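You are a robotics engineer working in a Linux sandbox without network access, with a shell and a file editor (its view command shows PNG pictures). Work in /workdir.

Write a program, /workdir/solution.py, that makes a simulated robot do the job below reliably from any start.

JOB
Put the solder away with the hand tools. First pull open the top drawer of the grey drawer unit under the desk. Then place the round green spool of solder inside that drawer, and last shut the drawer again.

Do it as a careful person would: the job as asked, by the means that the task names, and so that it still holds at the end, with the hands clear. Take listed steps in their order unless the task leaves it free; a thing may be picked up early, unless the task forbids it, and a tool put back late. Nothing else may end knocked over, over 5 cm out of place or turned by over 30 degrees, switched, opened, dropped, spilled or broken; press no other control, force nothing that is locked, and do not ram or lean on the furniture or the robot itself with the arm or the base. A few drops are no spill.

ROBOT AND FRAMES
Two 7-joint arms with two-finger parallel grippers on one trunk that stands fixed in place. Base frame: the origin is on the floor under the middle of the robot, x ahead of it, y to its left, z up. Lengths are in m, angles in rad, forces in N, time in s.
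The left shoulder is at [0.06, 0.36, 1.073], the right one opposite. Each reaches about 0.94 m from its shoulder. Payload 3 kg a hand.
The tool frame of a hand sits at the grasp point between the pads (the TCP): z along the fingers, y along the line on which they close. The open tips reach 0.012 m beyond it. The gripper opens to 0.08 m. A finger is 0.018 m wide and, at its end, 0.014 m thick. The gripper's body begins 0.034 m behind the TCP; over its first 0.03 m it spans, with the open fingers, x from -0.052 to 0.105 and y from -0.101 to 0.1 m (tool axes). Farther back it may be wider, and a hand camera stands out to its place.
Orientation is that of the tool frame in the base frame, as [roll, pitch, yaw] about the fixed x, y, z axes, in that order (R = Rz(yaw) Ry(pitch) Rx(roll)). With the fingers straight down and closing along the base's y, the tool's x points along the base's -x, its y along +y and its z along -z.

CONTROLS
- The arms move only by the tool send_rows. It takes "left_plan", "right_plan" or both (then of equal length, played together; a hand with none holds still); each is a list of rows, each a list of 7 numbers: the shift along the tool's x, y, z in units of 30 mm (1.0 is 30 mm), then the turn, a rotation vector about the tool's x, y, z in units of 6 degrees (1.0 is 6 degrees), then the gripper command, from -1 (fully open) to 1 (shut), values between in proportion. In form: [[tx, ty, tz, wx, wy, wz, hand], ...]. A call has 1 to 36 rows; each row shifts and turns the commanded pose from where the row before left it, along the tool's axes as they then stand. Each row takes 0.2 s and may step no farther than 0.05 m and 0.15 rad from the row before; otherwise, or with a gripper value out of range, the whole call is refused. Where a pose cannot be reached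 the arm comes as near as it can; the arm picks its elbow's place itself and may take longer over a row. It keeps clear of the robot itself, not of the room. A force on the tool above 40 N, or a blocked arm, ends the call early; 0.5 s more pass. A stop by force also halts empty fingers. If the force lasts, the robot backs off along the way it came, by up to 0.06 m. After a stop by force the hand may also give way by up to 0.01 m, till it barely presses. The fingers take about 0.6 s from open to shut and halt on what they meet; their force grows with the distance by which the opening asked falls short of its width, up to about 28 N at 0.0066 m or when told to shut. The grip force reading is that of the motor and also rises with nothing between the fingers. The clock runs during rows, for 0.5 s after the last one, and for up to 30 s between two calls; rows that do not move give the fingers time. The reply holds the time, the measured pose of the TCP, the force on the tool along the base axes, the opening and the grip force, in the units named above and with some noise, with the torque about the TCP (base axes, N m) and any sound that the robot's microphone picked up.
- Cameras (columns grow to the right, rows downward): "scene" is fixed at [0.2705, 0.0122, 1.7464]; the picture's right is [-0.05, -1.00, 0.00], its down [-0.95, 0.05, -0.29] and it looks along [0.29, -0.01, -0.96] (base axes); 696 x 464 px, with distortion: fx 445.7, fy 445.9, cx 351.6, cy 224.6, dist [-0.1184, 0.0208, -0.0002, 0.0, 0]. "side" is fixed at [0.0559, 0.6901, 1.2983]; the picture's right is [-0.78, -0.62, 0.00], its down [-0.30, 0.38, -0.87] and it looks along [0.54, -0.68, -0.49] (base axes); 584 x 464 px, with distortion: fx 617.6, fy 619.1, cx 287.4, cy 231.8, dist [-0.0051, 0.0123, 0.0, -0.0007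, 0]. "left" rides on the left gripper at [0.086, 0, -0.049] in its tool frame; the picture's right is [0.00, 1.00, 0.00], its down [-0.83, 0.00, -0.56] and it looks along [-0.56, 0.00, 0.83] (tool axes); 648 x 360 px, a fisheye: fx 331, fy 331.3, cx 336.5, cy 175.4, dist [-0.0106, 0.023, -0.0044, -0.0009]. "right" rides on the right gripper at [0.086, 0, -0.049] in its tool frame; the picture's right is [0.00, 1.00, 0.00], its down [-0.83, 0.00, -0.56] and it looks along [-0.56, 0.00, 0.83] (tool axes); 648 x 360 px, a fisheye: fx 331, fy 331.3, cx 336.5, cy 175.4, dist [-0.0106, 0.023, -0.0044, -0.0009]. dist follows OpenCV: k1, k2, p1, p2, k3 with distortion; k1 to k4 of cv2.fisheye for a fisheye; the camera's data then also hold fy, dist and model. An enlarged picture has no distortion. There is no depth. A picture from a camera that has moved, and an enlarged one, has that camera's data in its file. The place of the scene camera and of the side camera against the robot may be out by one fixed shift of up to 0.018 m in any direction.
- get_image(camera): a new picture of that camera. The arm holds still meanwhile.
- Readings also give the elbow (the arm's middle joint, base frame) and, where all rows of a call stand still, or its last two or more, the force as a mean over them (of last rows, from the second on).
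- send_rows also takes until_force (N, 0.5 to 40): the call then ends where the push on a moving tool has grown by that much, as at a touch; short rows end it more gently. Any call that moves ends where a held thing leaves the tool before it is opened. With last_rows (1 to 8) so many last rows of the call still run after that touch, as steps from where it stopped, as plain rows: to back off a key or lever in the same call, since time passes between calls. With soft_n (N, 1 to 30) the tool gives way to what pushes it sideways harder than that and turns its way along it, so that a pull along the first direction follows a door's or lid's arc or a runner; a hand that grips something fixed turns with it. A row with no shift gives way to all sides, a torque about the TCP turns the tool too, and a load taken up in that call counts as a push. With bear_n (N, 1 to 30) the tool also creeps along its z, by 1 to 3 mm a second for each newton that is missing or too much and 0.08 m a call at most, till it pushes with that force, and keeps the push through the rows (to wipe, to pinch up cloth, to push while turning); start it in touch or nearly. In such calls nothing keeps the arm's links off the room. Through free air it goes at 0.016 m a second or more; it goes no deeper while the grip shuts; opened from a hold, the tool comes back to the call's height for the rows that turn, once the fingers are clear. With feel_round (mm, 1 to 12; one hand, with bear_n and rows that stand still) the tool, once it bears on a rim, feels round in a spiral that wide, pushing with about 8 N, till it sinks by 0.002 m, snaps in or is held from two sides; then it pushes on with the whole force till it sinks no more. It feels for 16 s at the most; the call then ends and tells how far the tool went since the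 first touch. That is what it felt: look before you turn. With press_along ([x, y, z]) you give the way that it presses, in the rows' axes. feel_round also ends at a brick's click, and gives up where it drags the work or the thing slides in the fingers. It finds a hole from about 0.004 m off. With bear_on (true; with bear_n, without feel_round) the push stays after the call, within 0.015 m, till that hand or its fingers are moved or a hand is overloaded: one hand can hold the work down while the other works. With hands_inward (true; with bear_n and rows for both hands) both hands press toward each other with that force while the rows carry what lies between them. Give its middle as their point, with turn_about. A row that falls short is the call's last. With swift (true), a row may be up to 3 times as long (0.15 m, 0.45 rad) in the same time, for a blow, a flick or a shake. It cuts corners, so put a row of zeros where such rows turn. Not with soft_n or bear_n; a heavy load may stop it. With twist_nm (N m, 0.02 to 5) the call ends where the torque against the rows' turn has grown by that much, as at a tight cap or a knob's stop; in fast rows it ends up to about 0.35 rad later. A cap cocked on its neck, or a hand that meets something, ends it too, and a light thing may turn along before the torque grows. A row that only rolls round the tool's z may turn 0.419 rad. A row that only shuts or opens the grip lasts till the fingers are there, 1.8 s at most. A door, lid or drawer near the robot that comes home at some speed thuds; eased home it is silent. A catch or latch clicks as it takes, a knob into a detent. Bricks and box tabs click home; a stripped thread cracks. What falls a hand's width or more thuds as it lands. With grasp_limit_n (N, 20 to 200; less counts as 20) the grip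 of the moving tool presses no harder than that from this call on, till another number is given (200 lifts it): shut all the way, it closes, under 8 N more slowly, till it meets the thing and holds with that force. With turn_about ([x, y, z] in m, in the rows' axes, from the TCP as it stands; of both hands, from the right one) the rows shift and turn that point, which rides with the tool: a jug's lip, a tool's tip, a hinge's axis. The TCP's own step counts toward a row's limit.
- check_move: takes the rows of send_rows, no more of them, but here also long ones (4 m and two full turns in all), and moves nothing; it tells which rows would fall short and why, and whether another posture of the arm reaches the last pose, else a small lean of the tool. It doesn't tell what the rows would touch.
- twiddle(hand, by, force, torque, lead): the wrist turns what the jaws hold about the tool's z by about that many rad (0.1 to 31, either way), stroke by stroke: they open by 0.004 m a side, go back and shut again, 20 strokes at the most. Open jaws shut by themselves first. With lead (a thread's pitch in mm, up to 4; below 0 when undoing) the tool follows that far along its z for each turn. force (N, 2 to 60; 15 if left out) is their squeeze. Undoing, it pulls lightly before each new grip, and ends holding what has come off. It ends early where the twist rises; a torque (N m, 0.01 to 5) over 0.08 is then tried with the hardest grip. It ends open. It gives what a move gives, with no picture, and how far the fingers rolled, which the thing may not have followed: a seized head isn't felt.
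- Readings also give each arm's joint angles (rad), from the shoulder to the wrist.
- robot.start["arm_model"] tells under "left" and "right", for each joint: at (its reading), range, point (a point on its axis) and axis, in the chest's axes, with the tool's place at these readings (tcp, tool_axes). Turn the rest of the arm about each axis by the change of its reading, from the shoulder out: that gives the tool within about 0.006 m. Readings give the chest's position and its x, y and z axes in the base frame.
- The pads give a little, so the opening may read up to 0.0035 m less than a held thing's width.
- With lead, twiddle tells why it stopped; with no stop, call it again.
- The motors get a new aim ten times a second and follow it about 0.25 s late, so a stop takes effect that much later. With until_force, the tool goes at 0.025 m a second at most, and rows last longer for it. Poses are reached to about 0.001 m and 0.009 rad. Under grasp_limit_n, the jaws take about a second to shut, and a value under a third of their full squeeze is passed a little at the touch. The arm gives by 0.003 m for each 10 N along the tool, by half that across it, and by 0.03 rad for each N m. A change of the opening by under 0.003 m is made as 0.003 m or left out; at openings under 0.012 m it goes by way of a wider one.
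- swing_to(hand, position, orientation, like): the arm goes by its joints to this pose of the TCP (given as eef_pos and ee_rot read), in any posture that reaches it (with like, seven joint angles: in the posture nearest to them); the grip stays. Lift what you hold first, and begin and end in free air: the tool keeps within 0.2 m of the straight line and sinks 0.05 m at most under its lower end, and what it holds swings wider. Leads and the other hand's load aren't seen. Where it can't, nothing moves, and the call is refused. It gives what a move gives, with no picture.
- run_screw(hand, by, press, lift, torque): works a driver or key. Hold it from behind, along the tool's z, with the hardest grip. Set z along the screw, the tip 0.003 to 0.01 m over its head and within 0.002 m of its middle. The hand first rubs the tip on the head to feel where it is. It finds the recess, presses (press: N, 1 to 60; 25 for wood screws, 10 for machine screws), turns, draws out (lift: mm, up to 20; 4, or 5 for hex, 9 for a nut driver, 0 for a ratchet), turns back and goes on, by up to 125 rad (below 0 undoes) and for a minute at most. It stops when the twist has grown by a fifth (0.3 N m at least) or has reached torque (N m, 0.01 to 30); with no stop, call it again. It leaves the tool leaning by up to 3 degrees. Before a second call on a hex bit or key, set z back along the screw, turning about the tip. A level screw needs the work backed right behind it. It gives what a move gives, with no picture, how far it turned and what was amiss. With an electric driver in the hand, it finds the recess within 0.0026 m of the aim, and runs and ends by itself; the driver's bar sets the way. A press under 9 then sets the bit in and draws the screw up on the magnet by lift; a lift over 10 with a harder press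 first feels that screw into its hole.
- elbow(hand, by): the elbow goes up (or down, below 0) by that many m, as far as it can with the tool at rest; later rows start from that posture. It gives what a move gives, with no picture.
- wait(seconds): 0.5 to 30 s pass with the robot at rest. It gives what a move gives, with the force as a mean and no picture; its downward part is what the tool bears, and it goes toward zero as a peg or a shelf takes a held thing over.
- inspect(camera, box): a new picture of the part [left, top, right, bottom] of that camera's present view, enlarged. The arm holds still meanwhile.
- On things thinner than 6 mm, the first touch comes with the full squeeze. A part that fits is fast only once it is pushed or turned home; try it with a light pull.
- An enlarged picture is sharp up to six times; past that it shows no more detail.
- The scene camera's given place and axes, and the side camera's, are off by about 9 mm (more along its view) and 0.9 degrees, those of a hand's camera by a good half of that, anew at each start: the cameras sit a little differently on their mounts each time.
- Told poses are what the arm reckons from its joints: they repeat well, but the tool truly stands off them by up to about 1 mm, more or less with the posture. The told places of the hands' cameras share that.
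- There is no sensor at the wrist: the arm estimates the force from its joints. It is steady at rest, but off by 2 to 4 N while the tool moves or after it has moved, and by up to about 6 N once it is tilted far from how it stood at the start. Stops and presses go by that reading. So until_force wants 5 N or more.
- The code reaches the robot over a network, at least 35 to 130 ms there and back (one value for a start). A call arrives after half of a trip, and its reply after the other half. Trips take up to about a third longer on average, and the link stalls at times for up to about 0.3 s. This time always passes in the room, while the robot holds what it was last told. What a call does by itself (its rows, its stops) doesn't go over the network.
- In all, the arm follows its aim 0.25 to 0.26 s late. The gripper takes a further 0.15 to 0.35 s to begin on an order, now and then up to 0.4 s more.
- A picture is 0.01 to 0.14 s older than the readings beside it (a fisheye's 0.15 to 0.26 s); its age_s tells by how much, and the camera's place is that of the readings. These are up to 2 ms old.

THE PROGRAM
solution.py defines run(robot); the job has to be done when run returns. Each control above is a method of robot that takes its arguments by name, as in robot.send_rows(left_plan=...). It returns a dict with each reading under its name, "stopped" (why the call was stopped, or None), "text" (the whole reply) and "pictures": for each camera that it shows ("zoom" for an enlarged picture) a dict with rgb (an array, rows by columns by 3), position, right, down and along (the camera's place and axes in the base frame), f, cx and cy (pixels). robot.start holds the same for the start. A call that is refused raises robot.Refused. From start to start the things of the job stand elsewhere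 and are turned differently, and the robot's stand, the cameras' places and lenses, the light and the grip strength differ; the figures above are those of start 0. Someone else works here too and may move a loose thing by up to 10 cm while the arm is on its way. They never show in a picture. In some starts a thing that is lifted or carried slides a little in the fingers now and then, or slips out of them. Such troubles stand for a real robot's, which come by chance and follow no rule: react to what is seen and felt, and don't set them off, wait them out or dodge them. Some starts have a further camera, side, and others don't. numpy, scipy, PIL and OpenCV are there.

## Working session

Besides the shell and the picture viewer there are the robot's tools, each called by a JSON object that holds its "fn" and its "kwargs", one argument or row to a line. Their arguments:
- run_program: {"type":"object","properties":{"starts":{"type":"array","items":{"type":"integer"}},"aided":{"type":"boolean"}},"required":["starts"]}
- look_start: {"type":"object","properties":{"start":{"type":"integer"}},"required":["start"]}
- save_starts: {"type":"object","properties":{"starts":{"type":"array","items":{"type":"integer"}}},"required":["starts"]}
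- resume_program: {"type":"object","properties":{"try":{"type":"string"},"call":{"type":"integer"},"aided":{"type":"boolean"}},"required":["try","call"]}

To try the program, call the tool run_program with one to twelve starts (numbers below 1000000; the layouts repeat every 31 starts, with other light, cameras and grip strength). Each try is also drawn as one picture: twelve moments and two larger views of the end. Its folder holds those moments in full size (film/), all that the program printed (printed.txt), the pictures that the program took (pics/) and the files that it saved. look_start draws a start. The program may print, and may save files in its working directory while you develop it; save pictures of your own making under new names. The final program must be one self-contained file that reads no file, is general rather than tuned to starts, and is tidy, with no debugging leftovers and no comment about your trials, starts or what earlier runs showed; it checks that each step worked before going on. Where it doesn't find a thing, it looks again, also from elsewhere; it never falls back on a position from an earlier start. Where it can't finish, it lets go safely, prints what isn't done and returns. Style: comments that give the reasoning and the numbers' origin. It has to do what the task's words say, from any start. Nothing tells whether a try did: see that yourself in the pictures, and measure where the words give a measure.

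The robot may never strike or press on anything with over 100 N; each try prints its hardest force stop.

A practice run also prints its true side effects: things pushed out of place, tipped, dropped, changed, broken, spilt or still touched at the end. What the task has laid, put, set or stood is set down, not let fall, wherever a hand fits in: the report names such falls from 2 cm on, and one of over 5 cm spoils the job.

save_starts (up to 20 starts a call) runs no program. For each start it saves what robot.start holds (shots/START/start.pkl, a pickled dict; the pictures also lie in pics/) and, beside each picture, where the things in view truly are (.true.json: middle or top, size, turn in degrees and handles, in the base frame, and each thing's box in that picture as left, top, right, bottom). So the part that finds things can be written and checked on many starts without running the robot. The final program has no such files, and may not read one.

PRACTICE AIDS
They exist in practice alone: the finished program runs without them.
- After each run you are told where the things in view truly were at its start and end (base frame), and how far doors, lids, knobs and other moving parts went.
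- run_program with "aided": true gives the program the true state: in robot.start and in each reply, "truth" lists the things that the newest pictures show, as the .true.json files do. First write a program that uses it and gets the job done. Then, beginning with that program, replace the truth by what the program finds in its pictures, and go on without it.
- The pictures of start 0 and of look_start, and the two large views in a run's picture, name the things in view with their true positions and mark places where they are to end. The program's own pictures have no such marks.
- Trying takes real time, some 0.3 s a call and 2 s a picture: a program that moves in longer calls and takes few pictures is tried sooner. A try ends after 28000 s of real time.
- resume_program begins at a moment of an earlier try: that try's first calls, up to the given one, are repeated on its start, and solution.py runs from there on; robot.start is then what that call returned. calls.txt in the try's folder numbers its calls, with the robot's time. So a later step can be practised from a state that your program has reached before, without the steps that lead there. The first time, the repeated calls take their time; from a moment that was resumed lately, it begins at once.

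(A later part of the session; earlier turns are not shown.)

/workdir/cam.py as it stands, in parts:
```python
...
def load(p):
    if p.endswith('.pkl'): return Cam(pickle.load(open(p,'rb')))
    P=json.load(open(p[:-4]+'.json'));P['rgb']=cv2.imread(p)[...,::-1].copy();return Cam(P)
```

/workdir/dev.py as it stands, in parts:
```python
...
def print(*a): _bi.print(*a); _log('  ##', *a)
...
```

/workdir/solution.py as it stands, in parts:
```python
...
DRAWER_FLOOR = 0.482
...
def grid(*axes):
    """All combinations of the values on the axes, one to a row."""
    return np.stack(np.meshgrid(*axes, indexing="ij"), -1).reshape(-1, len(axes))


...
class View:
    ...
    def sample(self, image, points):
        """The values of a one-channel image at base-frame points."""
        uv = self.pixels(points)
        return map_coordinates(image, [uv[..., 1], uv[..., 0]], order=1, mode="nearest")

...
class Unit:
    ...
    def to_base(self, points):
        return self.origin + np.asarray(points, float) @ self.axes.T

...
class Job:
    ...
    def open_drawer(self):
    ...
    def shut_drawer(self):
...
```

```bash
cd /workdir && cat runs/017_start126/limit.txt | grep -v -E "^(right_|chest|right joints)" | cut -c1-400 | head -30; echo ------; cat runs/017_start126/felt.txt | grep -v -E "^(right_|chest)" | cut -c1-400; cat t16.py
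cat > exp_cycle.py <<'EOF'

def run(robot):
    job = Job(robot)
    maps = []
    for k in range(4):
        job.open_drawer()
        v, u = job.drawer_view, job.unit
        xs = np.arange(0.0, 0.36, 0.001); ys = np.arange(-0.18, 0.18, 0.001)
        pts = u.to_base(grid(xs - job.pull, ys, [DRAWER_FLOOR + 0.008]))
        im = np.stack([v.sample(v.rgb[..., c], pts) for c in range(3)], -1).reshape(len(xs), len(ys), 3)
        maps.append(im[::-1, ::-1])
        if k < 3:
            job.shut_drawer()
    np.save('maps.npy', np.array(maps).astype(np.uint8))
    job.shut_drawer()
EOF
cat src/*.py exp_cycle.py > solution.py
```

```text
time: 110.1
left_eef_pos: [0.7028, 0.0246, 0.5545]
left_ee_rot: [2.093, 0.0, 1.569]
left_force: [3.3, 0.0, -0.8]
left_wrist_torque: [0.01, 0.17, 0.17]
left_width: 0.0
left_finger_force: 0.2
left_joint angles: [0.538, 1.484, -0.005, 1.136, -2.304, 0.634, 1.133]
left_elbow: [0.3369, 0.195, 1.0191]
left joints allow a turn about the tool's z of: [5.061, -1.396]
heard: click
stops so far: 1, the hardest at 40 N
stopped in row 12 (left hand): the force on the tool passed its limit at 40 N (the readings are from after the stop); the commanded pose is now the measured one

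time: 132.3
left_eef_pos: [0.7031, 0.0245, 0.555]
left_ee_rot: [2.094, -0.002, 1.571]
left_force: [2.8, 1.3, -0.5]
left_wrist_torque: [-0.09, 0.25, 0.09]
left_width: 0.0
left_finger_force: 0.1
left_joint angles: [0.543, 1.482, -0.012, 1.136, -2.295, 0.628, 1.131]
left_elbow: [0.3361, 0.1938, 1.0191]
left joints allow a turn about the tool's z of: [5.061, -1.396]
heard: click
stops so far: 2, the hardest at 40 N
stopped in row 21 (left hand): the force on the tool passed its limit at 40 N (the readings are from after the stop); the commanded pose is now the measured one

time: 375.1
left_eef_pos: [0.7036, 0.0241, 0.5552]
------
time: 39.7
left_eef_pos: [0.703, 0.0236, 0.5546]
left_ee_rot: [2.093, -0.002, 1.567]
left_force: [1.1, 0.1, -3.4]
left_wrist_torque: [0.05, -0.16, 0.16]
left_width: 0.0
left_finger_force: 11.6
left_joint angles: [0.517, 1.484, 0.024, 1.14, -2.323, 0.646, 1.115]
left_elbow: [0.3391, 0.1992, 1.0191]
left joints allow a turn about the tool's z of: [4.887, -1.396]
heard: click
stopped in row 14 (left hand): the force on the tool changed by as much as was asked; the commanded pose now lies on the row's line, as far along as the tool got

from off import *
import sys
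class R_: pass
ims=[]
for d,s,st,R in [x for p in sys.argv[1:] for x in recs(p)]:
    U,_=truth(s)
    rb=R_();rb.start=st
    # drawer views: before the first locate_spool and first of shut_drawer
    k=[i for i,r in enumerate(R) if 'locate_spool' in r['who']]
    k2=[i for i,r in enumerate(R) if r['who'].startswith('stow_spool>see_drawer')]
    if not k or not k2: continue
    v=rview(d,st,R[k[-1]-1]); v2=rview(d,st,R[k2[-1]])
    pull=measure_pull(v,U)
    if pull is None: continue
    S=Surface(v,U,(INSIDE_FRONT-pull,-INSIDE_HALF_WIDTH),(-OVERHANG,INSIDE_HALF_WIDTH),DRAWER_FLOOR+0.004,3.0)
    sh=S.distance.shape
    top=np.stack([v2.sample(v2.rgb[...,c],U.to_base(S.places)).reshape(sh) for c in (2,1,0)],-1)
    top=(255*(top/255)**0.6).astype(np.uint8)
    a=np.stack([v.sample(v.rgb[...,c],U.to_base(S.places)).reshape(sh) for c in (2,1,0)],-1)
    a=(255*(a/255)**0.6).astype(np.uint8);a[S.distance==0]=(0,0,200);a[S.distance>0.026]=(0,160,0);a[S.distance>0.036]=(0,255,0)
    im=np.hstack([a,top]); cv2.putText(im,str(s),(2,12),0,0.45,(255,255,255),1); ims.append(cv2.resize(im,(340,150)))
mont(ims,'v/a.png',4,340)
```

{"fn": "run_program", "kwargs": {
  "starts": [129,145,126,134,136,132],
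  "aided": true
}}

```text
start 129: the program ran to its end; ended at 484 s after 205 calls; force stops 0; side effects: none; picture: runs/018_start129/film.png
truly, at the start (base frame, m): top drawer unit drawer middle [0.905, -0.03, 0.523], slid to 0.0 (shut 0.0, open 0.415); solder spool middle [0.769, -0.122, 0.763], turned -83.0 degrees
truly, at the end (base frame, m): top drawer unit drawer middle [0.905, -0.03, 0.523], slid to -0.0 (shut 0.0, open 0.415); solder spool middle [0.769, -0.122, 0.763], turned -83.0 degrees
truly, parts that move: top drawer unit drawer slides from 0 (shut) to 415 (open) mm: 0 at the start, 0 to 373.3 on the way, -0 at the end; second drawer unit drawer slides from 0 (shut) to 415 (open) mm: 0 at the start, 0 to 0 on the way, 0 at the end; third drawer unit drawer slides from 0 (shut) to 415 (open) mm: 0 at the start, 0 to 0 on the way, 0 at the end

start 145: the program ran to its end; ended at 489 s after 205 calls; force stops 0; side effects: none; picture: runs/018_start145/film.png
truly, at the start (base frame, m): top drawer unit drawer middle [0.905, 0.02, 0.523], slid to 0.0 (shut 0.0, open 0.415); solder spool middle [0.85, -0.265, 0.763], turned 14.0 degrees
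truly, at the end (base frame, m): top drawer unit drawer middle [0.905, 0.02, 0.523], slid to -0.0 (shut 0.0, open 0.415); solder spool middle [0.85, -0.265, 0.763], turned 14.0 degrees
truly, parts that move: top drawer unit drawer slides from 0 (shut) to 415 (open) mm: 0 at the start, 0 to 372.3 on the way, -0 at the end; second drawer unit drawer slides from 0 (shut) to 415 (open) mm: 0 at the start, 0 to 0 on the way, 0 at the end; third drawer unit drawer slides from 0 (shut) to 415 (open) mm: 0 at the start, 0 to 0 on the way, 0 at the end

start 126: the program ran to its end; ended at 481 s after 205 calls; force stops 0; side effects: none; picture: runs/018_start126/film.png
truly, at the start (base frame, m): top drawer unit drawer middle [0.905, 0.02, 0.523], slid to 0.0 (shut 0.0, open 0.415); solder spool middle [0.819, -0.216, 0.763], turned -146.0 degrees
truly, at the end (base frame, m): top drawer unit drawer middle [0.905, 0.02, 0.523], slid to -0.0 (shut 0.0, open 0.415); solder spool middle [0.819, -0.216, 0.763], turned -146.0 degrees
truly, parts that move: top drawer unit drawer slides from 0 (shut) to 415 (open) mm: 0 at the start, 0 to 372.5 on the way, -0 at the end; second drawer unit drawer slides from 0 (shut) to 415 (open) mm: 0 at the start, 0 to 0 on the way, 0 at the end; third drawer unit drawer slides from 0 (shut) to 415 (open) mm: 0 at the start, 0 to 0 on the way, 0 at the end

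start 134: the program ran to its end; ended at 500 s after 213 calls; force stops 0; side effects: none; picture: runs/018_start134/film.png
truly, at the start (base frame, m): top drawer unit drawer middle [0.69, -0.661, 0.523], slid to 0.0 (shut 0.0, open 0.415); solder spool middle [0.448, -0.708, 0.763], turned 123.0 degrees
truly, at the end (base frame, m): top drawer unit drawer middle [0.69, -0.661, 0.523], slid to -0.0 (shut 0.0, open 0.415); solder spool middle [0.448, -0.708, 0.763], turned 123.0 degrees
truly, parts that move: top drawer unit drawer slides from 0 (shut) to 415 (open) mm: 0 at the start, 0 to 373 on the way, -0 at the end; second drawer unit drawer slides from 0 (shut) to 415 (open) mm: 0 at the start, 0 to 0 on the way, 0 at the end; third drawer unit drawer slides from 0 (shut) to 415 (open) mm: 0 at the start, 0 to 0 on the way, 0 at the end

start 136: the program ran to its end; ended at 534 s after 213 calls; force stops 0; side effects: none; picture: runs/018_start136/film.png
truly, at the start (base frame, m): top drawer unit drawer middle [0.661, 0.548, 0.523], slid to 0.0 (shut 0.0, open 0.415); solder spool middle [0.807, 0.334, 0.763], turned -22.0 degrees; blue pack minus lead middle [0.564, 0.809, 0.761]; flight pack middle [0.637, 0.757, 0.768], turned 139.0 degrees; blue pack plus lead middle [0.568, 0.816, 0.761]; blue pack plug middle [0.511, 0.839, 0.754], turned 69.0 degrees; flight pack middle [0.774, 0.583, 0.768], turned -31.0 degrees; orange pack plus lead middle [0.441, 0.913, 0.761]; orange pack plug middle [0.5, 0.901, 0.754], turned -94.0 degrees; orange pack minus lead middle [0.445, 0.92, 0.761]
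truly, at the end (base frame, m): top drawer unit drawer middle [0.661, 0.548, 0.523], slid to -0.0 (shut 0.0, open 0.415); solder spool middle [0.807, 0.334, 0.763], turned -22.0 degrees
truly, parts that move: top drawer unit drawer slides from 0 (shut) to 415 (open) mm: 0 at the start, 0 to 372.7 on the way, -0 at the end; second drawer unit drawer slides from 0 (shut) to 415 (open) mm: 0 at the start, 0 to 0 on the way, 0 at the end; third drawer unit drawer slides from 0 (shut) to 415 (open) mm: 0 at the start, 0 to 0 on the way, 0 at the end

start 132: the program ran to its end; ended at 487 s after 205 calls; force stops 0; side effects: none; picture: runs/018_start132/film.png
truly, at the start (base frame, m): top drawer unit drawer middle [0.955, -0.08, 0.523], slid to 0.0 (shut 0.0, open 0.415); solder spool middle [0.949, -0.326, 0.763], turned -110.0 degrees
truly, at the end (base frame, m): top drawer unit drawer middle [0.955, -0.08, 0.523], slid to -0.0 (shut 0.0, open 0.415); solder spool middle [0.949, -0.326, 0.763], turned -110.0 degrees
truly, parts that move: top drawer unit drawer slides from 0 (shut) to 415 (open) mm: 0 at the start, 0 to 372 on the way, -0 at the end; second drawer unit drawer slides from 0 (shut) to 415 (open) mm: 0 at the start, 0 to 0 on the way, 0 at the end; third drawer unit drawer slides from 0 (shut) to 415 (open) mm: 0 at the start, 0 to 0 on the way, 0 at the end
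```

```bash
cd /workdir && cat > t17.py <<'EOF'
import numpy as np, cv2, glob, sys
rows=[]
for d in sorted(glob.glob(f'runs/{sys.argv[1]}*')):
    m=np.load(d+'/maps.npy')
    m=(255*(m/255.)**0.55).astype(np.uint8)[...,::-1]
    ims=[cv2.resize(x[:300],(240,200)) for x in m]
    row=np.hstack(ims).copy(); cv2.putText(row,d[-3:],(2,12),0,0.45,(255,255,255),1); rows.append(row)
cv2.imwrite('v/cyc.png',np.vstack(rows))
EOF
python t17.py 018
```

```text
(no output)
```

View /workdir/v/cyc.png

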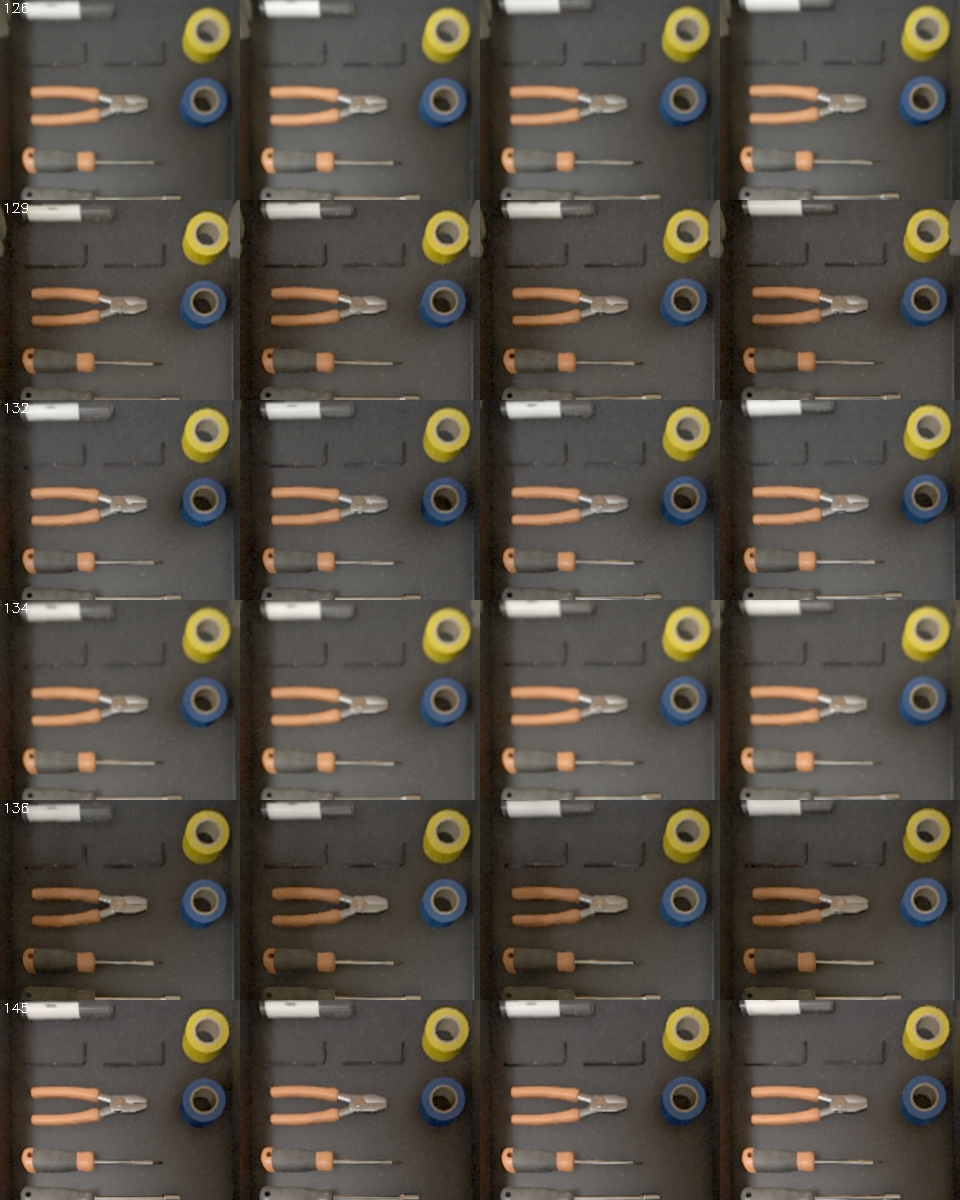

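```bash
cd /workdir && cat src/*.py > solution.py && cmp solution.py final_v1.py && echo same; for d in runs/016_*; do echo "$d $(grep -c ' wait' $d/calls.txt) $(grep ' wait' $d/calls.txt | tr '\n' ';')"; done
```

```text
same
runs/016_start141 1 40 93.7 s wait;
runs/016_start142 1 43 85.2 s wait;
runs/016_start143 0 
runs/016_start144 0 
runs/016_start145 0 
runs/016_start146 0 
runs/016_start147 0 
runs/016_start148 0 
runs/016_start149 0 
runs/016_start150 1 39 82.5 s wait;
runs/016_start151 0 
runs/016_start152 0 
```

{"fn": "run_program", "kwargs": {
  "starts": [156,157,158,159,160,161,162,163,164,165,166,167]
}}

```text
start 156: the program ran to its end; ended at 182 s after 82 calls; force stops 0; side effects: none; picture: runs/019_start156/film.png
truly, at the start (base frame, m): top drawer unit drawer middle [0.905, -0.03, 0.523], slid to 0.0 (shut 0.0, open 0.415); solder spool middle [0.753, -0.069, 0.763], turned -121.0 degrees
truly, at the end (base frame, m): top drawer unit drawer middle [0.905, -0.03, 0.523], slid to -0.0 (shut 0.0, open 0.415); solder spool middle [0.919, -0.086, 0.495], turned -161.0 degrees
truly, parts that move: top drawer unit drawer slides from 0 (shut) to 415 (open) mm: 0 at the start, 0 to 371.1 on the way, -0 at the end; second drawer unit drawer slides from 0 (shut) to 415 (open) mm: 0 at the start, 0 to 0 on the way, 0 at the end; third drawer unit drawer slides from 0 (shut) to 415 (open) mm: 0 at the start, 0 to 0 on the way, 0 at the end
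Done: the spool is in the top drawer, and the drawer is shut.

start 157: the program ran to its end; ended at 254 s after 107 calls; force stops 0; side effects: none; picture: runs/019_start157/film.png
truly, at the start (base frame, m): top drawer unit drawer middle [0.905, 0.02, 0.523], slid to 0.0 (shut 0.0, open 0.415); solder spool middle [0.819, -0.216, 0.763], turned -146.0 degrees
truly, at the end (base frame, m): top drawer unit drawer middle [0.905, 0.02, 0.523], slid to -0.0 (shut 0.0, open 0.415); solder spool middle [0.923, -0.033, 0.495], turned -170.0 degrees
truly, parts that move: top drawer unit drawer slides from 0 (shut) to 415 (open) mm: 0 at the start, 0 to 371.5 on the way, -0 at the end; second drawer unit drawer slides from 0 (shut) to 415 (open) mm: 0 at the start, 0 to 0 on the way, 0 at the end; third drawer unit drawer slides from 0 (shut) to 415 (open) mm: 0 at the start, 0 to 0 on the way, 0 at the end
Done: the spool is in the top drawer, and the drawer is shut.

start 158: the program ran to its end; ended at 220 s after 95 calls; force stops 0; side effects: none; picture: runs/019_start158/film.png
truly, at the start (base frame, m): top drawer unit drawer middle [0.855, 0.02, 0.523], slid to 0.0 (shut 0.0, open 0.415); solder spool middle [0.813, 0.038, 0.763], turned -161.0 degrees; blue pack plug middle [0.955, 0.332, 0.754], turned 24.0 degrees; blue pack minus lead middle [0.971, 0.274, 0.761]; blue pack plus lead middle [0.978, 0.275, 0.761]; orange pack plus lead middle [0.958, 0.434, 0.761]; flight pack middle [0.986, 0.185, 0.768], turned 94.0 degrees; orange pack minus lead middle [0.965, 0.436, 0.761]
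truly, at the end (base frame, m): top drawer unit drawer middle [0.855, 0.02, 0.523], slid to -0.0 (shut 0.0, open 0.415); solder spool middle [0.868, -0.031, 0.495], turned -145.0 degrees
truly, parts that move: top drawer unit drawer slides from 0 (shut) to 415 (open) mm: 0 at the start, 0 to 370.7 on the way, -0 at the end; second drawer unit drawer slides from 0 (shut) to 415 (open) mm: 0 at the start, 0 to 0 on the way, 0 at the end; third drawer unit drawer slides from 0 (shut) to 415 (open) mm: 0 at the start, 0 to 0 on the way, 0 at the end
Done: the spool is in the top drawer, and the drawer is shut.

start 159: the program ran to its end; ended at 222 s after 97 calls; force stops 1, the hardest at 40 N; side effects: none; picture: runs/019_start159/film.png
truly, at the start (base frame, m): top drawer unit drawer middle [0.905, 0.02, 0.523], slid to 0.0 (shut 0.0, open 0.415); solder spool middle [0.76, -0.093, 0.763], turned 145.0 degrees; blue pack minus lead middle [1.021, 0.274, 0.761]; blue pack plug middle [1.005, 0.332, 0.754], turned 24.0 degrees; blue pack plus lead middle [1.028, 0.276, 0.761]; flight pack middle [1.036, 0.185, 0.768], turned 94.0 degrees
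truly, at the end (base frame, m): top drawer unit drawer middle [0.905, 0.02, 0.523], slid to -0.0 (shut 0.0, open 0.415); solder spool middle [0.917, -0.035, 0.495], turned 108.0 degrees
truly, parts that move: top drawer unit drawer slides from 0 (shut) to 415 (open) mm: 0 at the start, 0 to 371.6 on the way, -0 at the end; second drawer unit drawer slides from 0 (shut) to 415 (open) mm: 0 at the start, 0 to 0 on the way, 0 at the end; third drawer unit drawer slides from 0 (shut) to 415 (open) mm: 0 at the start, 0 to 0 on the way, 0 at the end
Done: the spool is in the top drawer, and the drawer is shut.

start 160: the program ran to its end; ended at 161 s after 69 calls; force stops 0; side effects: none; picture: runs/019_start160/film.png
truly, at the start (base frame, m): top drawer unit drawer middle [0.905, -0.03, 0.523], slid to 0.0 (shut 0.0, open 0.415); solder spool middle [0.769, -0.122, 0.763], turned -83.0 degrees
truly, at the end (base frame, m): top drawer unit drawer middle [0.905, -0.03, 0.523], slid to -0.0 (shut 0.0, open 0.415); solder spool middle [0.916, -0.087, 0.495], turned -111.0 degrees
truly, parts that move: top drawer unit drawer slides from 0 (shut) to 415 (open) mm: 0 at the start, 0 to 371.9 on the way, -0 at the end; second drawer unit drawer slides from 0 (shut) to 415 (open) mm: 0 at the start, 0 to 0 on the way, 0 at the end; third drawer unit drawer slides from 0 (shut) to 415 (open) mm: 0 at the start, 0 to 0 on the way, 0 at the end
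Done: the spool is in the top drawer, and the drawer is shut.

start 161: the program ran to its end; ended at 173 s after 71 calls; force stops 0; side effects: none; picture: runs/019_start161/film.png
truly, at the start (base frame, m): top drawer unit drawer middle [0.855, 0.02, 0.523], slid to 0.0 (shut 0.0, open 0.415); solder spool middle [0.78, -0.217, 0.763], turned -41.0 degrees; green pack plug middle [0.936, -0.177, 0.754], turned 132.0 degrees
truly, at the end (base frame, m): top drawer unit drawer middle [0.855, 0.02, 0.523], slid to -0.0 (shut 0.0, open 0.415); solder spool middle [0.872, -0.032, 0.495], turned -63.0 degrees
truly, parts that move: top drawer unit drawer slides from 0 (shut) to 415 (open) mm: 0 at the start, 0 to 372.5 on the way, -0 at the end; second drawer unit drawer slides from 0 (shut) to 415 (open) mm: 0 at the start, 0 to 0 on the way, 0 at the end; third drawer unit drawer slides from 0 (shut) to 415 (open) mm: 0 at the start, 0 to 0 on the way, 0 at the end
Done: the spool is in the top drawer, and the drawer is shut.

start 162: the program ran to its end; ended at 202 s after 89 calls; force stops 0; side effects: none; picture: runs/019_start162/film.png
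truly, at the start (base frame, m): top drawer unit drawer middle [0.905, -0.03, 0.523], slid to 0.0 (shut 0.0, open 0.415); solder spool middle [0.82, -0.076, 0.763], turned -134.0 degrees
truly, at the end (base frame, m): top drawer unit drawer middle [0.905, -0.03, 0.523], slid to -0.0 (shut 0.0, open 0.415); solder spool middle [0.915, -0.082, 0.495], turned -161.0 degrees
truly, parts that move: top drawer unit drawer slides from 0 (shut) to 415 (open) mm: 0 at the start, 0 to 373.4 on the way, -0 at the end; second drawer unit drawer slides from 0 (shut) to 415 (open) mm: 0 at the start, 0 to 0 on the way, 0 at the end; third drawer unit drawer slides from 0 (shut) to 415 (open) mm: 0 at the start, 0 to 0 on the way, 0 at the end
Done: the spool is in the top drawer, and the drawer is shut.

start 163: the program ran to its end; ended at 106 s after 51 calls; force stops 0; side effects: none; picture: runs/019_start163/film.png
truly, at the start (base frame, m): top drawer unit drawer middle [0.955, -0.08, 0.523], slid to 0.0 (shut 0.0, open 0.415); solder spool middle [0.949, -0.326, 0.763], turned -110.0 degrees
truly, at the end (base frame, m): top drawer unit drawer middle [0.583, -0.08, 0.523], slid to 0.3724 (shut 0.0, open 0.415); solder spool middle [0.834, -0.303, 0.763], turned -108.0 degrees; top drawer unit drawer inside top [0.679, -0.08, 0.482], turned -90.0 degrees; insulating tape middle [0.639, -0.2, 0.492], turned -90.0 degrees; insulating tape middle [0.739, -0.205, 0.492], turned -90.0 degrees; green pack plug middle [1.036, -0.277, 0.754], turned 132.0 degrees; hex key middle [0.719, -0.1, 0.485], turned -90.0 degrees; flight pack middle [1.06, -0.135, 0.768], turned -76.0 degrees; green pack plus lead middle [1.065, -0.228, 0.761]
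truly, parts that move: top drawer unit drawer slides from 0 (shut) to 415 (open) mm: 0 at the start, 0 to 372.4 on the way, 372.4 at the end; second drawer unit drawer slides from 0 (shut) to 415 (open) mm: 0 at the start, 0 to 0 on the way, 0 at the end; third drawer unit drawer slides from 0 (shut) to 415 (open) mm: 0 at the start, 0 to 0 on the way, 0 at the end; thrust stand throttle turns from 0 (shut) to 180 (open) degrees: 0 at the start, 0 to 0 on the way, 0 at the end
Not done: put the spool in it; shut the drawer; take the hands away. Reason: the right arm has no room to turn its wrist back.

start 164: the program ran to its end; ended at 154 s after 69 calls; force stops 0; side effects: none; picture: runs/019_start164/film.png
truly, at the start (base frame, m): top drawer unit drawer middle [0.905, -0.08, 0.523], slid to 0.0 (shut 0.0, open 0.415); solder spool middle [0.769, -0.089, 0.763], turned 52.0 degrees
truly, at the end (base frame, m): top drawer unit drawer middle [0.905, -0.08, 0.523], slid to -0.0 (shut 0.0, open 0.415); solder spool middle [0.919, -0.132, 0.495], turned 31.0 degrees
truly, parts that move: top drawer unit drawer slides from 0 (shut) to 415 (open) mm: 0 at the start, 0 to 371.9 on the way, -0 at the end; second drawer unit drawer slides from 0 (shut) to 415 (open) mm: 0 at the start, 0 to 0 on the way, 0 at the end; third drawer unit drawer slides from 0 (shut) to 415 (open) mm: 0 at the start, 0 to 0 on the way, 0 at the end
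Done: the spool is in the top drawer, and the drawer is shut.

start 165: the program ran to its end; ended at 172 s after 71 calls; force stops 0; side effects: none; picture: runs/019_start165/film.png
truly, at the start (base frame, m): top drawer unit drawer middle [0.69, -0.661, 0.523], slid to 0.0 (shut 0.0, open 0.415); solder spool middle [0.448, -0.708, 0.763], turned 123.0 degrees
truly, at the end (base frame, m): top drawer unit drawer middle [0.69, -0.661, 0.523], slid to -0.0 (shut 0.0, open 0.415); solder spool middle [0.697, -0.672, 0.495], turned 120.0 degrees
truly, parts that move: top drawer unit drawer slides from 0 (shut) to 415 (open) mm: 0 at the start, 0 to 372.9 on the way, -0 at the end; second drawer unit drawer slides from 0 (shut) to 415 (open) mm: 0 at the start, 0 to 0 on the way, 0 at the end; third drawer unit drawer slides from 0 (shut) to 415 (open) mm: 0 at the start, 0 to 0 on the way, 0 at the end
Done: the spool is in the top drawer, and the drawer is shut.

start 166: the program ran to its end; ended at 163 s after 69 calls; force stops 0; side effects: none; picture: runs/019_start166/film.png
truly, at the start (base frame, m): top drawer unit drawer middle [0.905, -0.03, 0.523], slid to 0.0 (shut 0.0, open 0.415); solder spool middle [0.733, -0.291, 0.763], turned 4.0 degrees
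truly, at the end (base frame, m): top drawer unit drawer middle [0.905, -0.03, 0.523], slid to -0.0 (shut 0.0, open 0.415); solder spool middle [0.915, -0.083, 0.495], turned -13.0 degrees
truly, parts that move: top drawer unit drawer slides from 0 (shut) to 415 (open) mm: 0 at the start, 0 to 372.8 on the way, -0 at the end; second drawer unit drawer slides from 0 (shut) to 415 (open) mm: 0 at the start, 0 to 0 on the way, 0 at the end; third drawer unit drawer slides from 0 (shut) to 415 (open) mm: 0 at the start, 0 to 0 on the way, 0 at the end
Done: the spool is in the top drawer, and the drawer is shut.

start 167: the program ran to its end; ended at 185 s after 80 calls; force stops 0; side effects: none; picture: runs/019_start167/film.png
truly, at the start (base frame, m): top drawer unit drawer middle [0.661, 0.548, 0.523], slid to 0.0 (shut 0.0, open 0.415); solder spool middle [0.807, 0.334, 0.763], turned -22.0 degrees; flight pack middle [0.637, 0.757, 0.768], turned 139.0 degrees; blue pack minus lead middle [0.564, 0.809, 0.761]; blue pack plus lead middle [0.568, 0.816, 0.761]; blue pack plug middle [0.511, 0.839, 0.754], turned 69.0 degrees; flight pack middle [0.774, 0.583, 0.768], turned -31.0 degrees; orange pack plug middle [0.5, 0.901, 0.754], turned -94.0 degrees; orange pack plus lead middle [0.441, 0.913, 0.761]; orange pack minus lead middle [0.445, 0.92, 0.761]
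truly, at the end (base frame, m): top drawer unit drawer middle [0.661, 0.548, 0.523], slid to -0.0 (shut 0.0, open 0.415); solder spool middle [0.708, 0.52, 0.495], turned 14.0 degrees
truly, parts that move: top drawer unit drawer slides from 0 (shut) to 415 (open) mm: 0 at the start, 0 to 372.6 on the way, -0 at the end; second drawer unit drawer slides from 0 (shut) to 415 (open) mm: 0 at the start, 0 to 0 on the way, 0 at the end; third drawer unit drawer slides from 0 (shut) to 415 (open) mm: 0 at the start, 0 to 0 on the way, 0 at the end; thrust stand throttle turns from 0 (shut) to 180 (open) degrees: 0 at the start, 0 to 0 on the way, 0 at the end
Done: the spool is in the top drawer, and the drawer is shut.
```

```bash
cd /workdir && tail -22 runs/019_start163/calls.txt; ls runs/019_start163/pics runs/019_start163/film; grep -n -E "fetch|unflip|pick|set_down" runs/015_start132/dev.log | cut -c1-250 | head -50
```

```text
30 68.0 s get_image
31 78.6 s send_rows
32 78.7 s get_image
33 80.7 s send_rows
34 80.8 s get_image
35 84.3 s send_rows
36 86.4 s send_rows
37 87.7 s send_rows
38 89.7 s send_rows
39 92.2 s send_rows
40 93.4 s send_rows
41 94.8 s send_rows
42 98.6 s send_rows
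43 99.8 s send_rows
44 101.0 s send_rows
45 101.1 s get_image
46 102.5 s send_rows
47 102.6 s get_image
48 103.9 s send_rows
49 104.1 s get_image
50 105.2 s send_rows
51 106.2 s send_rows
runs/019_start163/film:
00_0s.png
01_5s.png
02_19s.png
03_26s.png
04_41s.png
05_47s.png
06_58s.png
07_64s.png
08_84s.png
09_90s.png
10_101s.png
11_106s.png

runs/019_start163/pics:
000_left.json
000_left.png
000_right.json
000_right.png
000_scene.json
000_scene.png
000_side.json
000_side.png
004_right.json
004_right.png
025_right.json
025_right.png
038_right.json
038_right.png
040_right.json
040_right.png
043_right.json
043_right.png
045_right.json
045_right.png
060_right.json
060_right.png
062_right.json
062_right.png
064_right.json
064_right.png
35:  ## plan_set_down ('right', array([ 0.5925, -0.1341,  0.503 ]))
37:31 82.1 stow_spool>carry_spool>fetch>pick>travel>glide r [0.86, -0.3309, 0.8574] F [-0.6, -1.0, 0.2] w 0.08 q [-0.21, 0.95, 0.17, 1.43, -1.31, -0.0, -2.03]  
38:32 stow_spool>carry_spool>fetch>pick>look get_image right []
40:33 84.0 stow_spool>carry_spool>fetch>pick>glide r [0.9169, -0.3262, 0.803] F [0.2, -3.5, -0.4] w 0.08 q [-0.25, 1.28, 0.36, 1.04, -1.13, 0.14, -2.38]  
41:34 stow_spool>carry_spool>fetch>pick>look get_image right []
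43:35 87.6 stow_spool>carry_spool>fetch>pick>feel r [0.95, -0.3252, 0.77] F [0.4, -2.9, -0.2] w 0.08 q [-0.16, 1.64, 0.57, 0.52, -0.92, 0.3, -2.8]  
44:36 89.5 stow_spool>carry_spool>fetch>pick>grip>set_opening r [0.9502, -0.3244, 0.7701] F [0.6, -3.4, -0.7] w 0.0512 q [-0.16, 1.64, 0.56, 0.52, -0.92, 0.3, -2.8]  
45:37 90.6 stow_spool>carry_spool>fetch>pick>shift>glide r [0.9498, -0.3247, 0.7957] F [1.7, -1.2, -1.9] w 0.0512 q [-0.21, 1.5, 0.52, 0.71, -0.98, 0.27, -2.68]  
46:38 92.6 stow_spool>carry_spool>fetch>glide r [0.8312, -0.3122, 0.7943] F [3.1, -3.6, -1.0] w 0.0512 q [-0.09, 1.04, 0.04, 1.28, -2.02, -0.08, -1.24]  
47:39 94.9 stow_spool>carry_spool>fetch>set_down>feel r [0.8315, -0.3117, 0.7704] F [1.2, -1.7, 0.2] w 0.0512 q [-0.13, 1.1, 0.1, 1.24, -2.09, -0.05, -1.21] stopped in row 9 (right hand): the force on the tool changed by as much as was asked; the com
48:40 96.3 stow_spool>carry_spool>fetch>set_down>set_opening r [0.832, -0.3124, 0.7702] F [1.6, -1.9, -0.3] w 0.0621 q [-0.12, 1.1, 0.09, 1.24, -2.09, -0.05, -1.21]  
49:41 97.6 stow_spool>carry_spool>fetch>set_down>shift>glide r [0.7998, -0.3141, 0.8018] F [1.3, -1.4, -0.7] w 0.0621 q [-0.22, 0.94, 0.22, 1.45, -2.29, 0.03, -1.08]  
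50:42 100.2 stow_spool>see_drawer>look_into_drawer>look_from>travel>unflip>shift>glide r [0.8003, -0.3137, 0.9507] F [-0.4, -1.6, -0.5] w 0.0621 q [0.38, 0.78, -0.63, 1.45, -1.9, -0.43, -1.0]  
51:43 103.5 stow_spool>see_drawer>look_into_drawer>look_from>travel>unflip>swing r [0.6588, -0.3222, 0.9504] F [-0.2, -4.4, -0.9] w 0.0621 q [0.1, 0.29, -0.04, 2.01, 0.01, 0.84, -0.0]  
60:  ## plan_set_down ('right', array([ 0.5925, -0.1341,  0.503 ]))
61:49 115.0 stow_spool>carry_spool>pick>travel>glide r [0.829, -0.3126, 0.8917] F [1.1, -2.5, 0.4] w 0.08 q [0.04, 0.92, 0.04, 1.12, -0.03, 1.1, 0.02]  
62:50 stow_spool>carry_spool>pick>look get_image right []
64:51 117.0 stow_spool>carry_spool>pick>glide r [0.8321, -0.313, 0.8146] F [-1.9, -0.6, 1.5] w 0.08 q [0.04, 1.07, 0.03, 1.06, -0.04, 1.02, 0.02]  
65:52 stow_spool>carry_spool>pick>look get_image right []
74:  ## plan_set_down ('right', array([ 0.5956, -0.1282,  0.503 ]))
76:57 134.5 stow_spool>carry_spool>fetch>pick>travel>glide r [0.853, -0.3036, 0.8801] F [-0.1, 0.1, 0.1] w 0.08 q [-0.34, 0.92, 0.52, 1.44, -0.72, 0.51, -2.74]  
77:58 stow_spool>carry_spool>fetch>pick>look get_image right []
79:59 136.4 stow_spool>carry_spool>fetch>pick>glide r [0.8867, -0.2987, 0.8121] F [-1.7, -2.3, 0.5] w 0.08 q [-0.25, 1.16, 0.48, 1.16, -0.73, 0.52, -2.78]  
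80:60 stow_spool>carry_spool>fetch>pick>look get_image right []
82:61 139.9 stow_spool>carry_spool>fetch>pick>feel r [0.9071, -0.298, 0.7704] F [0.3, -0.8, 0.1] w 0.08 q [-0.19, 1.34, 0.48, 0.91, -0.7, 0.57, -2.86]  
83:62 141.8 stow_spool>carry_spool>fetch>pick>grip>set_opening r [0.9066, -0.2985, 0.7705] F [0.2, -1.1, -0.6] w 0.0512 q [-0.19, 1.34, 0.47, 0.92, -0.7, 0.57, -2.85]  
84:63 143.1 stow_spool>carry_spool>fetch>pick>shift>glide r [0.9065, -0.299, 0.7957] F [-0.6, -1.3, -0.1] w 0.0512 q [-0.2, 1.28, 0.48, 0.97, -0.7, 0.58, -2.84]  
85:64 144.9 stow_spool>carry_spool>fetch>glide r [0.8224, -0.2893, 0.7951] F [0.8, -3.6, -1.8] w 0.0512 q [-0.27, 0.98, 0.39, 1.52, -0.82, 0.33, -2.61]  
86:65 147.3 stow_spool>carry_spool>fetch>set_down>feel r [0.8225, -0.2888, 0.7709] F [1.1, -3.1, 0.1] w 0.0512 q [-0.25, 1.03, 0.37, 1.49, -0.83, 0.3, -2.6] stopped in row 9 (right hand): the force on the tool changed by as much as was asked; the com
87:66 148.5 stow_spool>carry_spool>fetch>set_down>set_opening r [0.8218, -0.2896, 0.7707] F [0.8, -3.1, 0.2] w 0.0621 q [-0.26, 1.03, 0.37, 1.49, -0.84, 0.3, -2.6]  
88:67 149.9 stow_spool>carry_spool>fetch>set_down>shift>glide r [0.8026, -0.2915, 0.8113] F [1.0, -2.7, -0.8] w 0.0621 q [-0.3, 0.9, 0.39, 1.63, -0.84, 0.3, -2.58]  
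97:  ## plan_set_down ('right', array([ 0.5905, -0.1361,  0.503 ]))
98:73 165.0 stow_spool>carry_spool>pick>travel>glide r [0.819, -0.2903, 0.8909] F [-0.7, -1.3, -0.5] w 0.08 q [0.1, 0.88, -0.02, 1.18, 0.01, 1.07, -0.0]  
99:74 stow_spool>carry_spool>pick>look get_image right []
101:75 166.9 stow_spool>carry_spool>pick>glide r [0.8219, -0.2899, 0.8163] F [-0.2, -1.8, 0.2] w 0.08 q [0.1, 1.02, -0.01, 1.14, 0.02, 0.99, -0.01]  
102:76 stow_spool>carry_spool>pick>look get_image right []
104:77 170.4 stow_spool>carry_spool>pick>feel r [0.822, -0.2894, 0.7705] F [-1.3, -2.7, -0.1] w 0.08 q [0.1, 1.11, -0.01, 1.1, 0.02, 0.94, -0.01]  
105:78 172.5 stow_spool>carry_spool>pick>grip>set_opening r [0.822, -0.2889, 0.7706] F [-1.0, -3.3, -0.6] w 0.0508 q [0.1, 1.11, -0.01, 1.09, 0.01, 0.94, -0.0]  
106:79 173.7 stow_spool>carry_spool>pick>shift>glide r [0.8214, -0.2887, 0.7945] F [0.8, -0.7, -0.9] w 0.0507 q [0.1, 1.06, -0.01, 1.12, 0.01, 0.97, -0.0]  
108:81 186.8 stow_spool>carry_spool>set_down>feel r [0.5914, -0.1366, 0.5032] F [-2.3, -1.9, -1.0] w 0.0507 q [0.42, 1.33, -0.01, 1.6, 0.04, 0.21, 0.39] stopped in row 28 (right hand): the force on the tool changed by as much as was asked; the comman
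109:82 188.1 stow_spool>carry_spool>set_down>set_opening r [0.591, -0.1369, 0.5032] F [-1.4, -2.0, -1.3] w 0.0617 q [0.42, 1.33, -0.01, 1.6, 0.04, 0.21, 0.39]  
110:83 189.5 stow_spool>carry_spool>set_down>shift>glide r [0.5911, -0.1369, 0.5482] F [-1.8, -0.8, -2.3] w 0.0617 q [0.42, 1.2, -0.01, 1.73, 0.04, 0.22, 0.38]  
```

View /workdir/runs/019_start163/film.png

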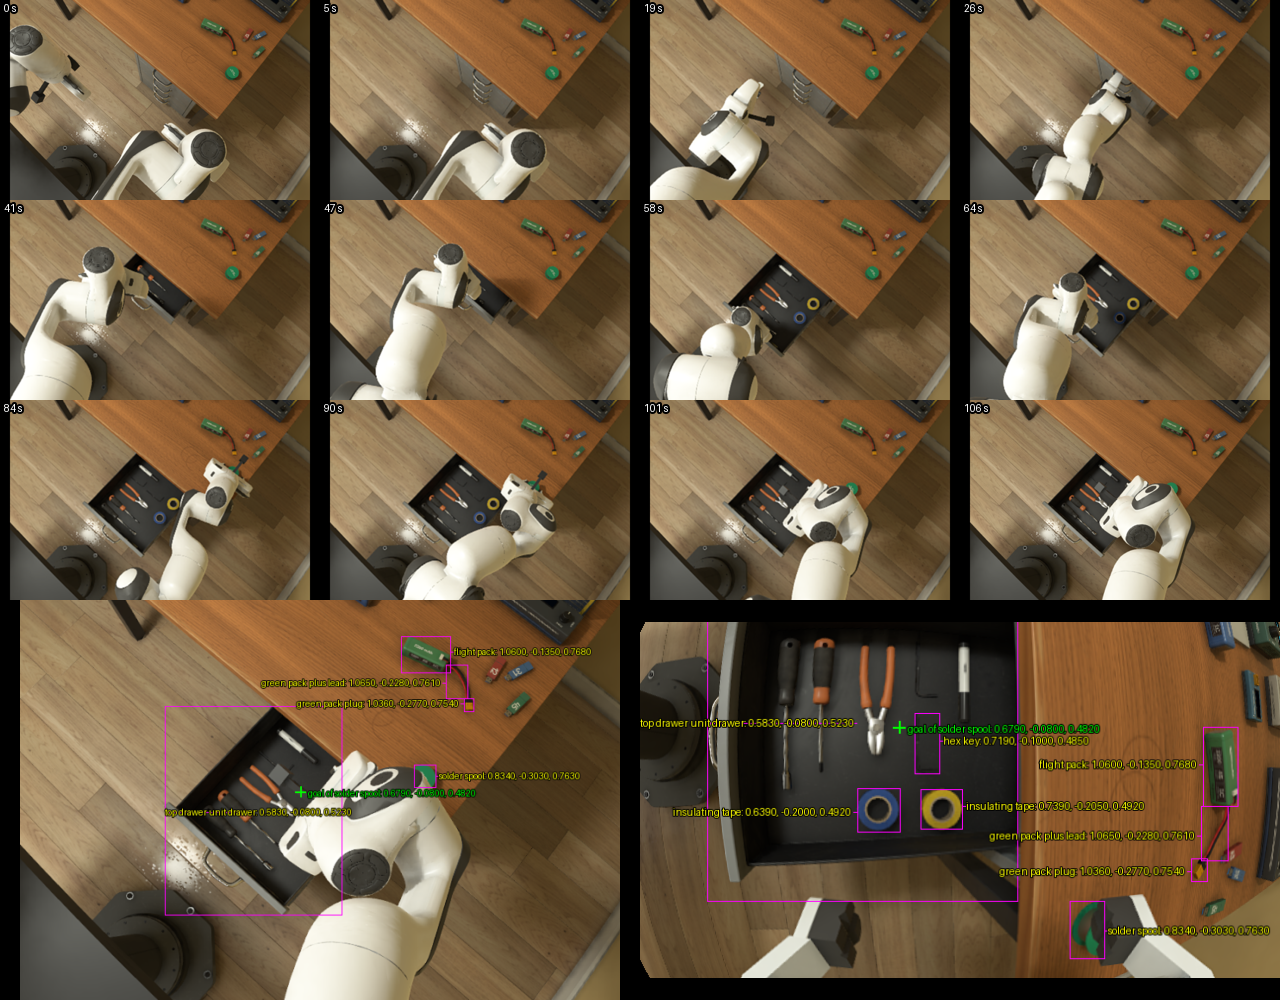

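```bash
cd /workdir && cat > solution.py <<'EOF'
def run(robot):
    s = robot.start
    print(sorted(k for k in s if not k.startswith(('left_', 'right_'))))
    print('\n'.join(l for l in s['text'].split('\n') if not l.startswith(('left', 'chest'))))
EOF
```

```text
(no output)
```

{"fn": "resume_program", "kwargs": {
  "try": "019_start163",
  "call": 41
}}

```text
start 163: the program ran to its end; ended at 95 s after 0 calls; force stops 0; side effects: none; picture: runs/020_start163/film.png
truly, at the start (base frame, m): top drawer unit drawer middle [0.955, -0.08, 0.523], slid to 0.0 (shut 0.0, open 0.415); solder spool middle [0.949, -0.326, 0.763], turned -110.0 degrees
truly, at the end (base frame, m): top drawer unit drawer middle [0.583, -0.08, 0.523], slid to 0.3724 (shut 0.0, open 0.415); solder spool middle [0.834, -0.303, 0.763], turned -108.0 degrees; top drawer unit drawer inside top [0.679, -0.08, 0.482], turned -90.0 degrees; green pack plug middle [1.036, -0.277, 0.754], turned 132.0 degrees; green pack plus lead middle [1.065, -0.228, 0.761]; green pack minus lead middle [1.072, -0.23, 0.761]; flight pack middle [1.06, -0.135, 0.768], turned -76.0 degrees; usb stick middle [1.108, -0.358, 0.755], turned 84.0 degrees; insulating tape middle [0.739, -0.205, 0.492], turned -90.0 degrees; usb stick middle [1.143, -0.272, 0.755], turned 97.0 degrees; insulating tape middle [0.639, -0.2, 0.492], turned -90.0 degrees; usb stick middle [1.177, -0.315, 0.755], turned 71.0 degrees; hex key middle [0.719, -0.1, 0.485], turned -90.0 degrees; marker pen middle [0.779, 0.0, 0.492], turned -90.0 degrees
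truly, parts that move: top drawer unit drawer slides from 0 (shut) to 415 (open) mm: 0 at the start, 0 to 372.4 on the way, 372.4 at the end; second drawer unit drawer slides from 0 (shut) to 415 (open) mm: 0 at the start, 0 to 0 on the way, 0 at the end; third drawer unit drawer slides from 0 (shut) to 415 (open) mm: 0 at the start, 0 to 0 on the way, 0 at the end; thrust stand throttle turns from 0 (shut) to 180 (open) degrees: 0 at the start, 0 to 0 on the way, 0 at the end
['arm_model', 'chest axes', 'chest position', 'pictures', "right joints allow a turn about the tool's z of", 'stopped', 'text', 'time']
time: 94.8
right_eef_pos: [0.8032, -0.3052, 0.8027]
right_ee_rot: [-3.138, -0.785, 0.07]
right_force: [0.7, 1.4, -2.7]
right_wrist_torque: [-0.2, -0.14, -0.1]
right_width: 0.0623
right_finger_force: 0.0
right_joint angles: [0.442, 1.068, -0.663, 1.613, -0.942, -0.485, -1.827]
right_elbow: [0.36, -0.2739, 1.1679]
right joints allow a turn about the tool's z of: [6.283, -2.094]
```

{"fn": "resume_program", "kwargs": {
  "try": "019_start163",
  "call": 42
}}

```text
start 163: the program ran to its end; ended at 99 s after 0 calls; force stops 0; side effects: none; picture: runs/021_start163/film.png
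truly, at the start (base frame, m): top drawer unit drawer middle [0.955, -0.08, 0.523], slid to 0.0 (shut 0.0, open 0.415); solder spool middle [0.949, -0.326, 0.763], turned -110.0 degrees
truly, at the end (base frame, m): top drawer unit drawer middle [0.583, -0.08, 0.523], slid to 0.3724 (shut 0.0, open 0.415); solder spool middle [0.834, -0.303, 0.763], turned -108.0 degrees; top drawer unit drawer inside top [0.679, -0.08, 0.482], turned -90.0 degrees; insulating tape middle [0.639, -0.2, 0.492], turned -90.0 degrees; insulating tape middle [0.739, -0.205, 0.492], turned -90.0 degrees; hex key middle [0.719, -0.1, 0.485], turned -90.0 degrees; pliers middle [0.631, -0.031, 0.49], turned -90.0 degrees; cross screwdriver middle [0.554, -0.04, 0.498], turned -90.0 degrees; nut driver middle [0.499, -0.05, 0.498], turned -90.0 degrees; green pack plug middle [1.036, -0.277, 0.754], turned 132.0 degrees; hex key middle [0.719, 0.02, 0.485], turned -90.0 degrees; marker pen middle [0.779, 0.0, 0.492], turned -90.0 degrees; flight pack middle [1.06, -0.135, 0.768], turned -76.0 degrees; green pack plus lead middle [1.065, -0.228, 0.761]; green pack minus lead middle [1.072, -0.23, 0.761]
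truly, parts that move: top drawer unit drawer slides from 0 (shut) to 415 (open) mm: 0 at the start, 0 to 372.4 on the way, 372.4 at the end
['arm_model', 'chest axes', 'chest position', 'pictures', 'right hand out of reach, approached as far as the arm can', "right joints allow a turn about the tool's z of", 'stopped', 'text', 'time']
time: 98.6
right_eef_pos: [0.6552, -0.1919, 0.8301]
right_ee_rot: [2.815, -0.469, 1.749]
right_force: [0.1, 1.2, -1.7]
right_wrist_torque: [-0.12, 0.01, 0.0]
right_width: 0.0623
right_finger_force: 0.0
right_joint angles: [-0.248, 0.922, 0.457, 1.452, -2.876, -0.572, -1.883]
right_elbow: [0.356, -0.3969, 1.2049]
right hand out of reach, approached as far as the arm can: row 15 (row 15: joint 5, 6 at its end (1 is at the shoulder); short by 0.006 m and 0.07 rad)
right joints allow a turn about the tool's z of: [4.014, -1.745]
```

{"fn": "resume_program", "kwargs": {
  "try": "019_start163",
  "call": 43
}}

```text
start 163: the program ran to its end; ended at 100 s after 0 calls; force stops 0; side effects: none; picture: runs/022_start163/film.png
truly, at the start (base frame, m): top drawer unit drawer middle [0.955, -0.08, 0.523], slid to 0.0 (shut 0.0, open 0.415); solder spool middle [0.949, -0.326, 0.763], turned -110.0 degrees
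truly, at the end (base frame, m): top drawer unit drawer middle [0.583, -0.08, 0.523], slid to 0.3724 (shut 0.0, open 0.415); solder spool middle [0.834, -0.303, 0.763], turned -108.0 degrees; top drawer unit drawer inside top [0.679, -0.08, 0.482], turned -90.0 degrees; insulating tape middle [0.639, -0.2, 0.492], turned -90.0 degrees; insulating tape middle [0.739, -0.205, 0.492], turned -90.0 degrees; hex key middle [0.719, -0.1, 0.485], turned -90.0 degrees; pliers middle [0.631, -0.031, 0.49], turned -90.0 degrees; cross screwdriver middle [0.554, -0.04, 0.498], turned -90.0 degrees; green pack plug middle [1.036, -0.277, 0.754], turned 132.0 degrees; nut driver middle [0.499, -0.05, 0.498], turned -90.0 degrees; hex key middle [0.719, 0.02, 0.485], turned -90.0 degrees; flight pack middle [1.06, -0.135, 0.768], turned -76.0 degrees; marker pen middle [0.779, 0.0, 0.492], turned -90.0 degrees; green pack plus lead middle [1.065, -0.228, 0.761]; green pack minus lead middle [1.072, -0.23, 0.761]
truly, parts that move: top drawer unit drawer slides from 0 (shut) to 415 (open) mm: 0 at the start, 0 to 372.4 on the way, 372.4 at the end
['arm_model', 'chest axes', 'chest position', 'pictures', 'right hand out of reach, approached as far as the arm can', "right joints allow a turn about the tool's z of", 'stopped', 'text', 'time']
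time: 99.8
right_eef_pos: [0.6533, -0.1911, 0.8489]
right_ee_rot: [2.805, -0.468, 1.753]
right_force: [1.4, 1.1, -1.8]
right_wrist_torque: [-0.2, 0.08, 0.01]
right_width: 0.0623
right_finger_force: 0.0
right_joint angles: [-0.251, 0.873, 0.459, 1.482, -2.864, -0.576, -1.878]
right_elbow: [0.35, -0.3969, 1.2189]
right hand out of reach, approached as far as the arm can: row 2 (row 2: joint 5, 6 at its end (1 is at the shoulder); short by 0.011 m and 0.017 rad)
right joints allow a turn about the tool's z of: [4.014, -1.745]
```

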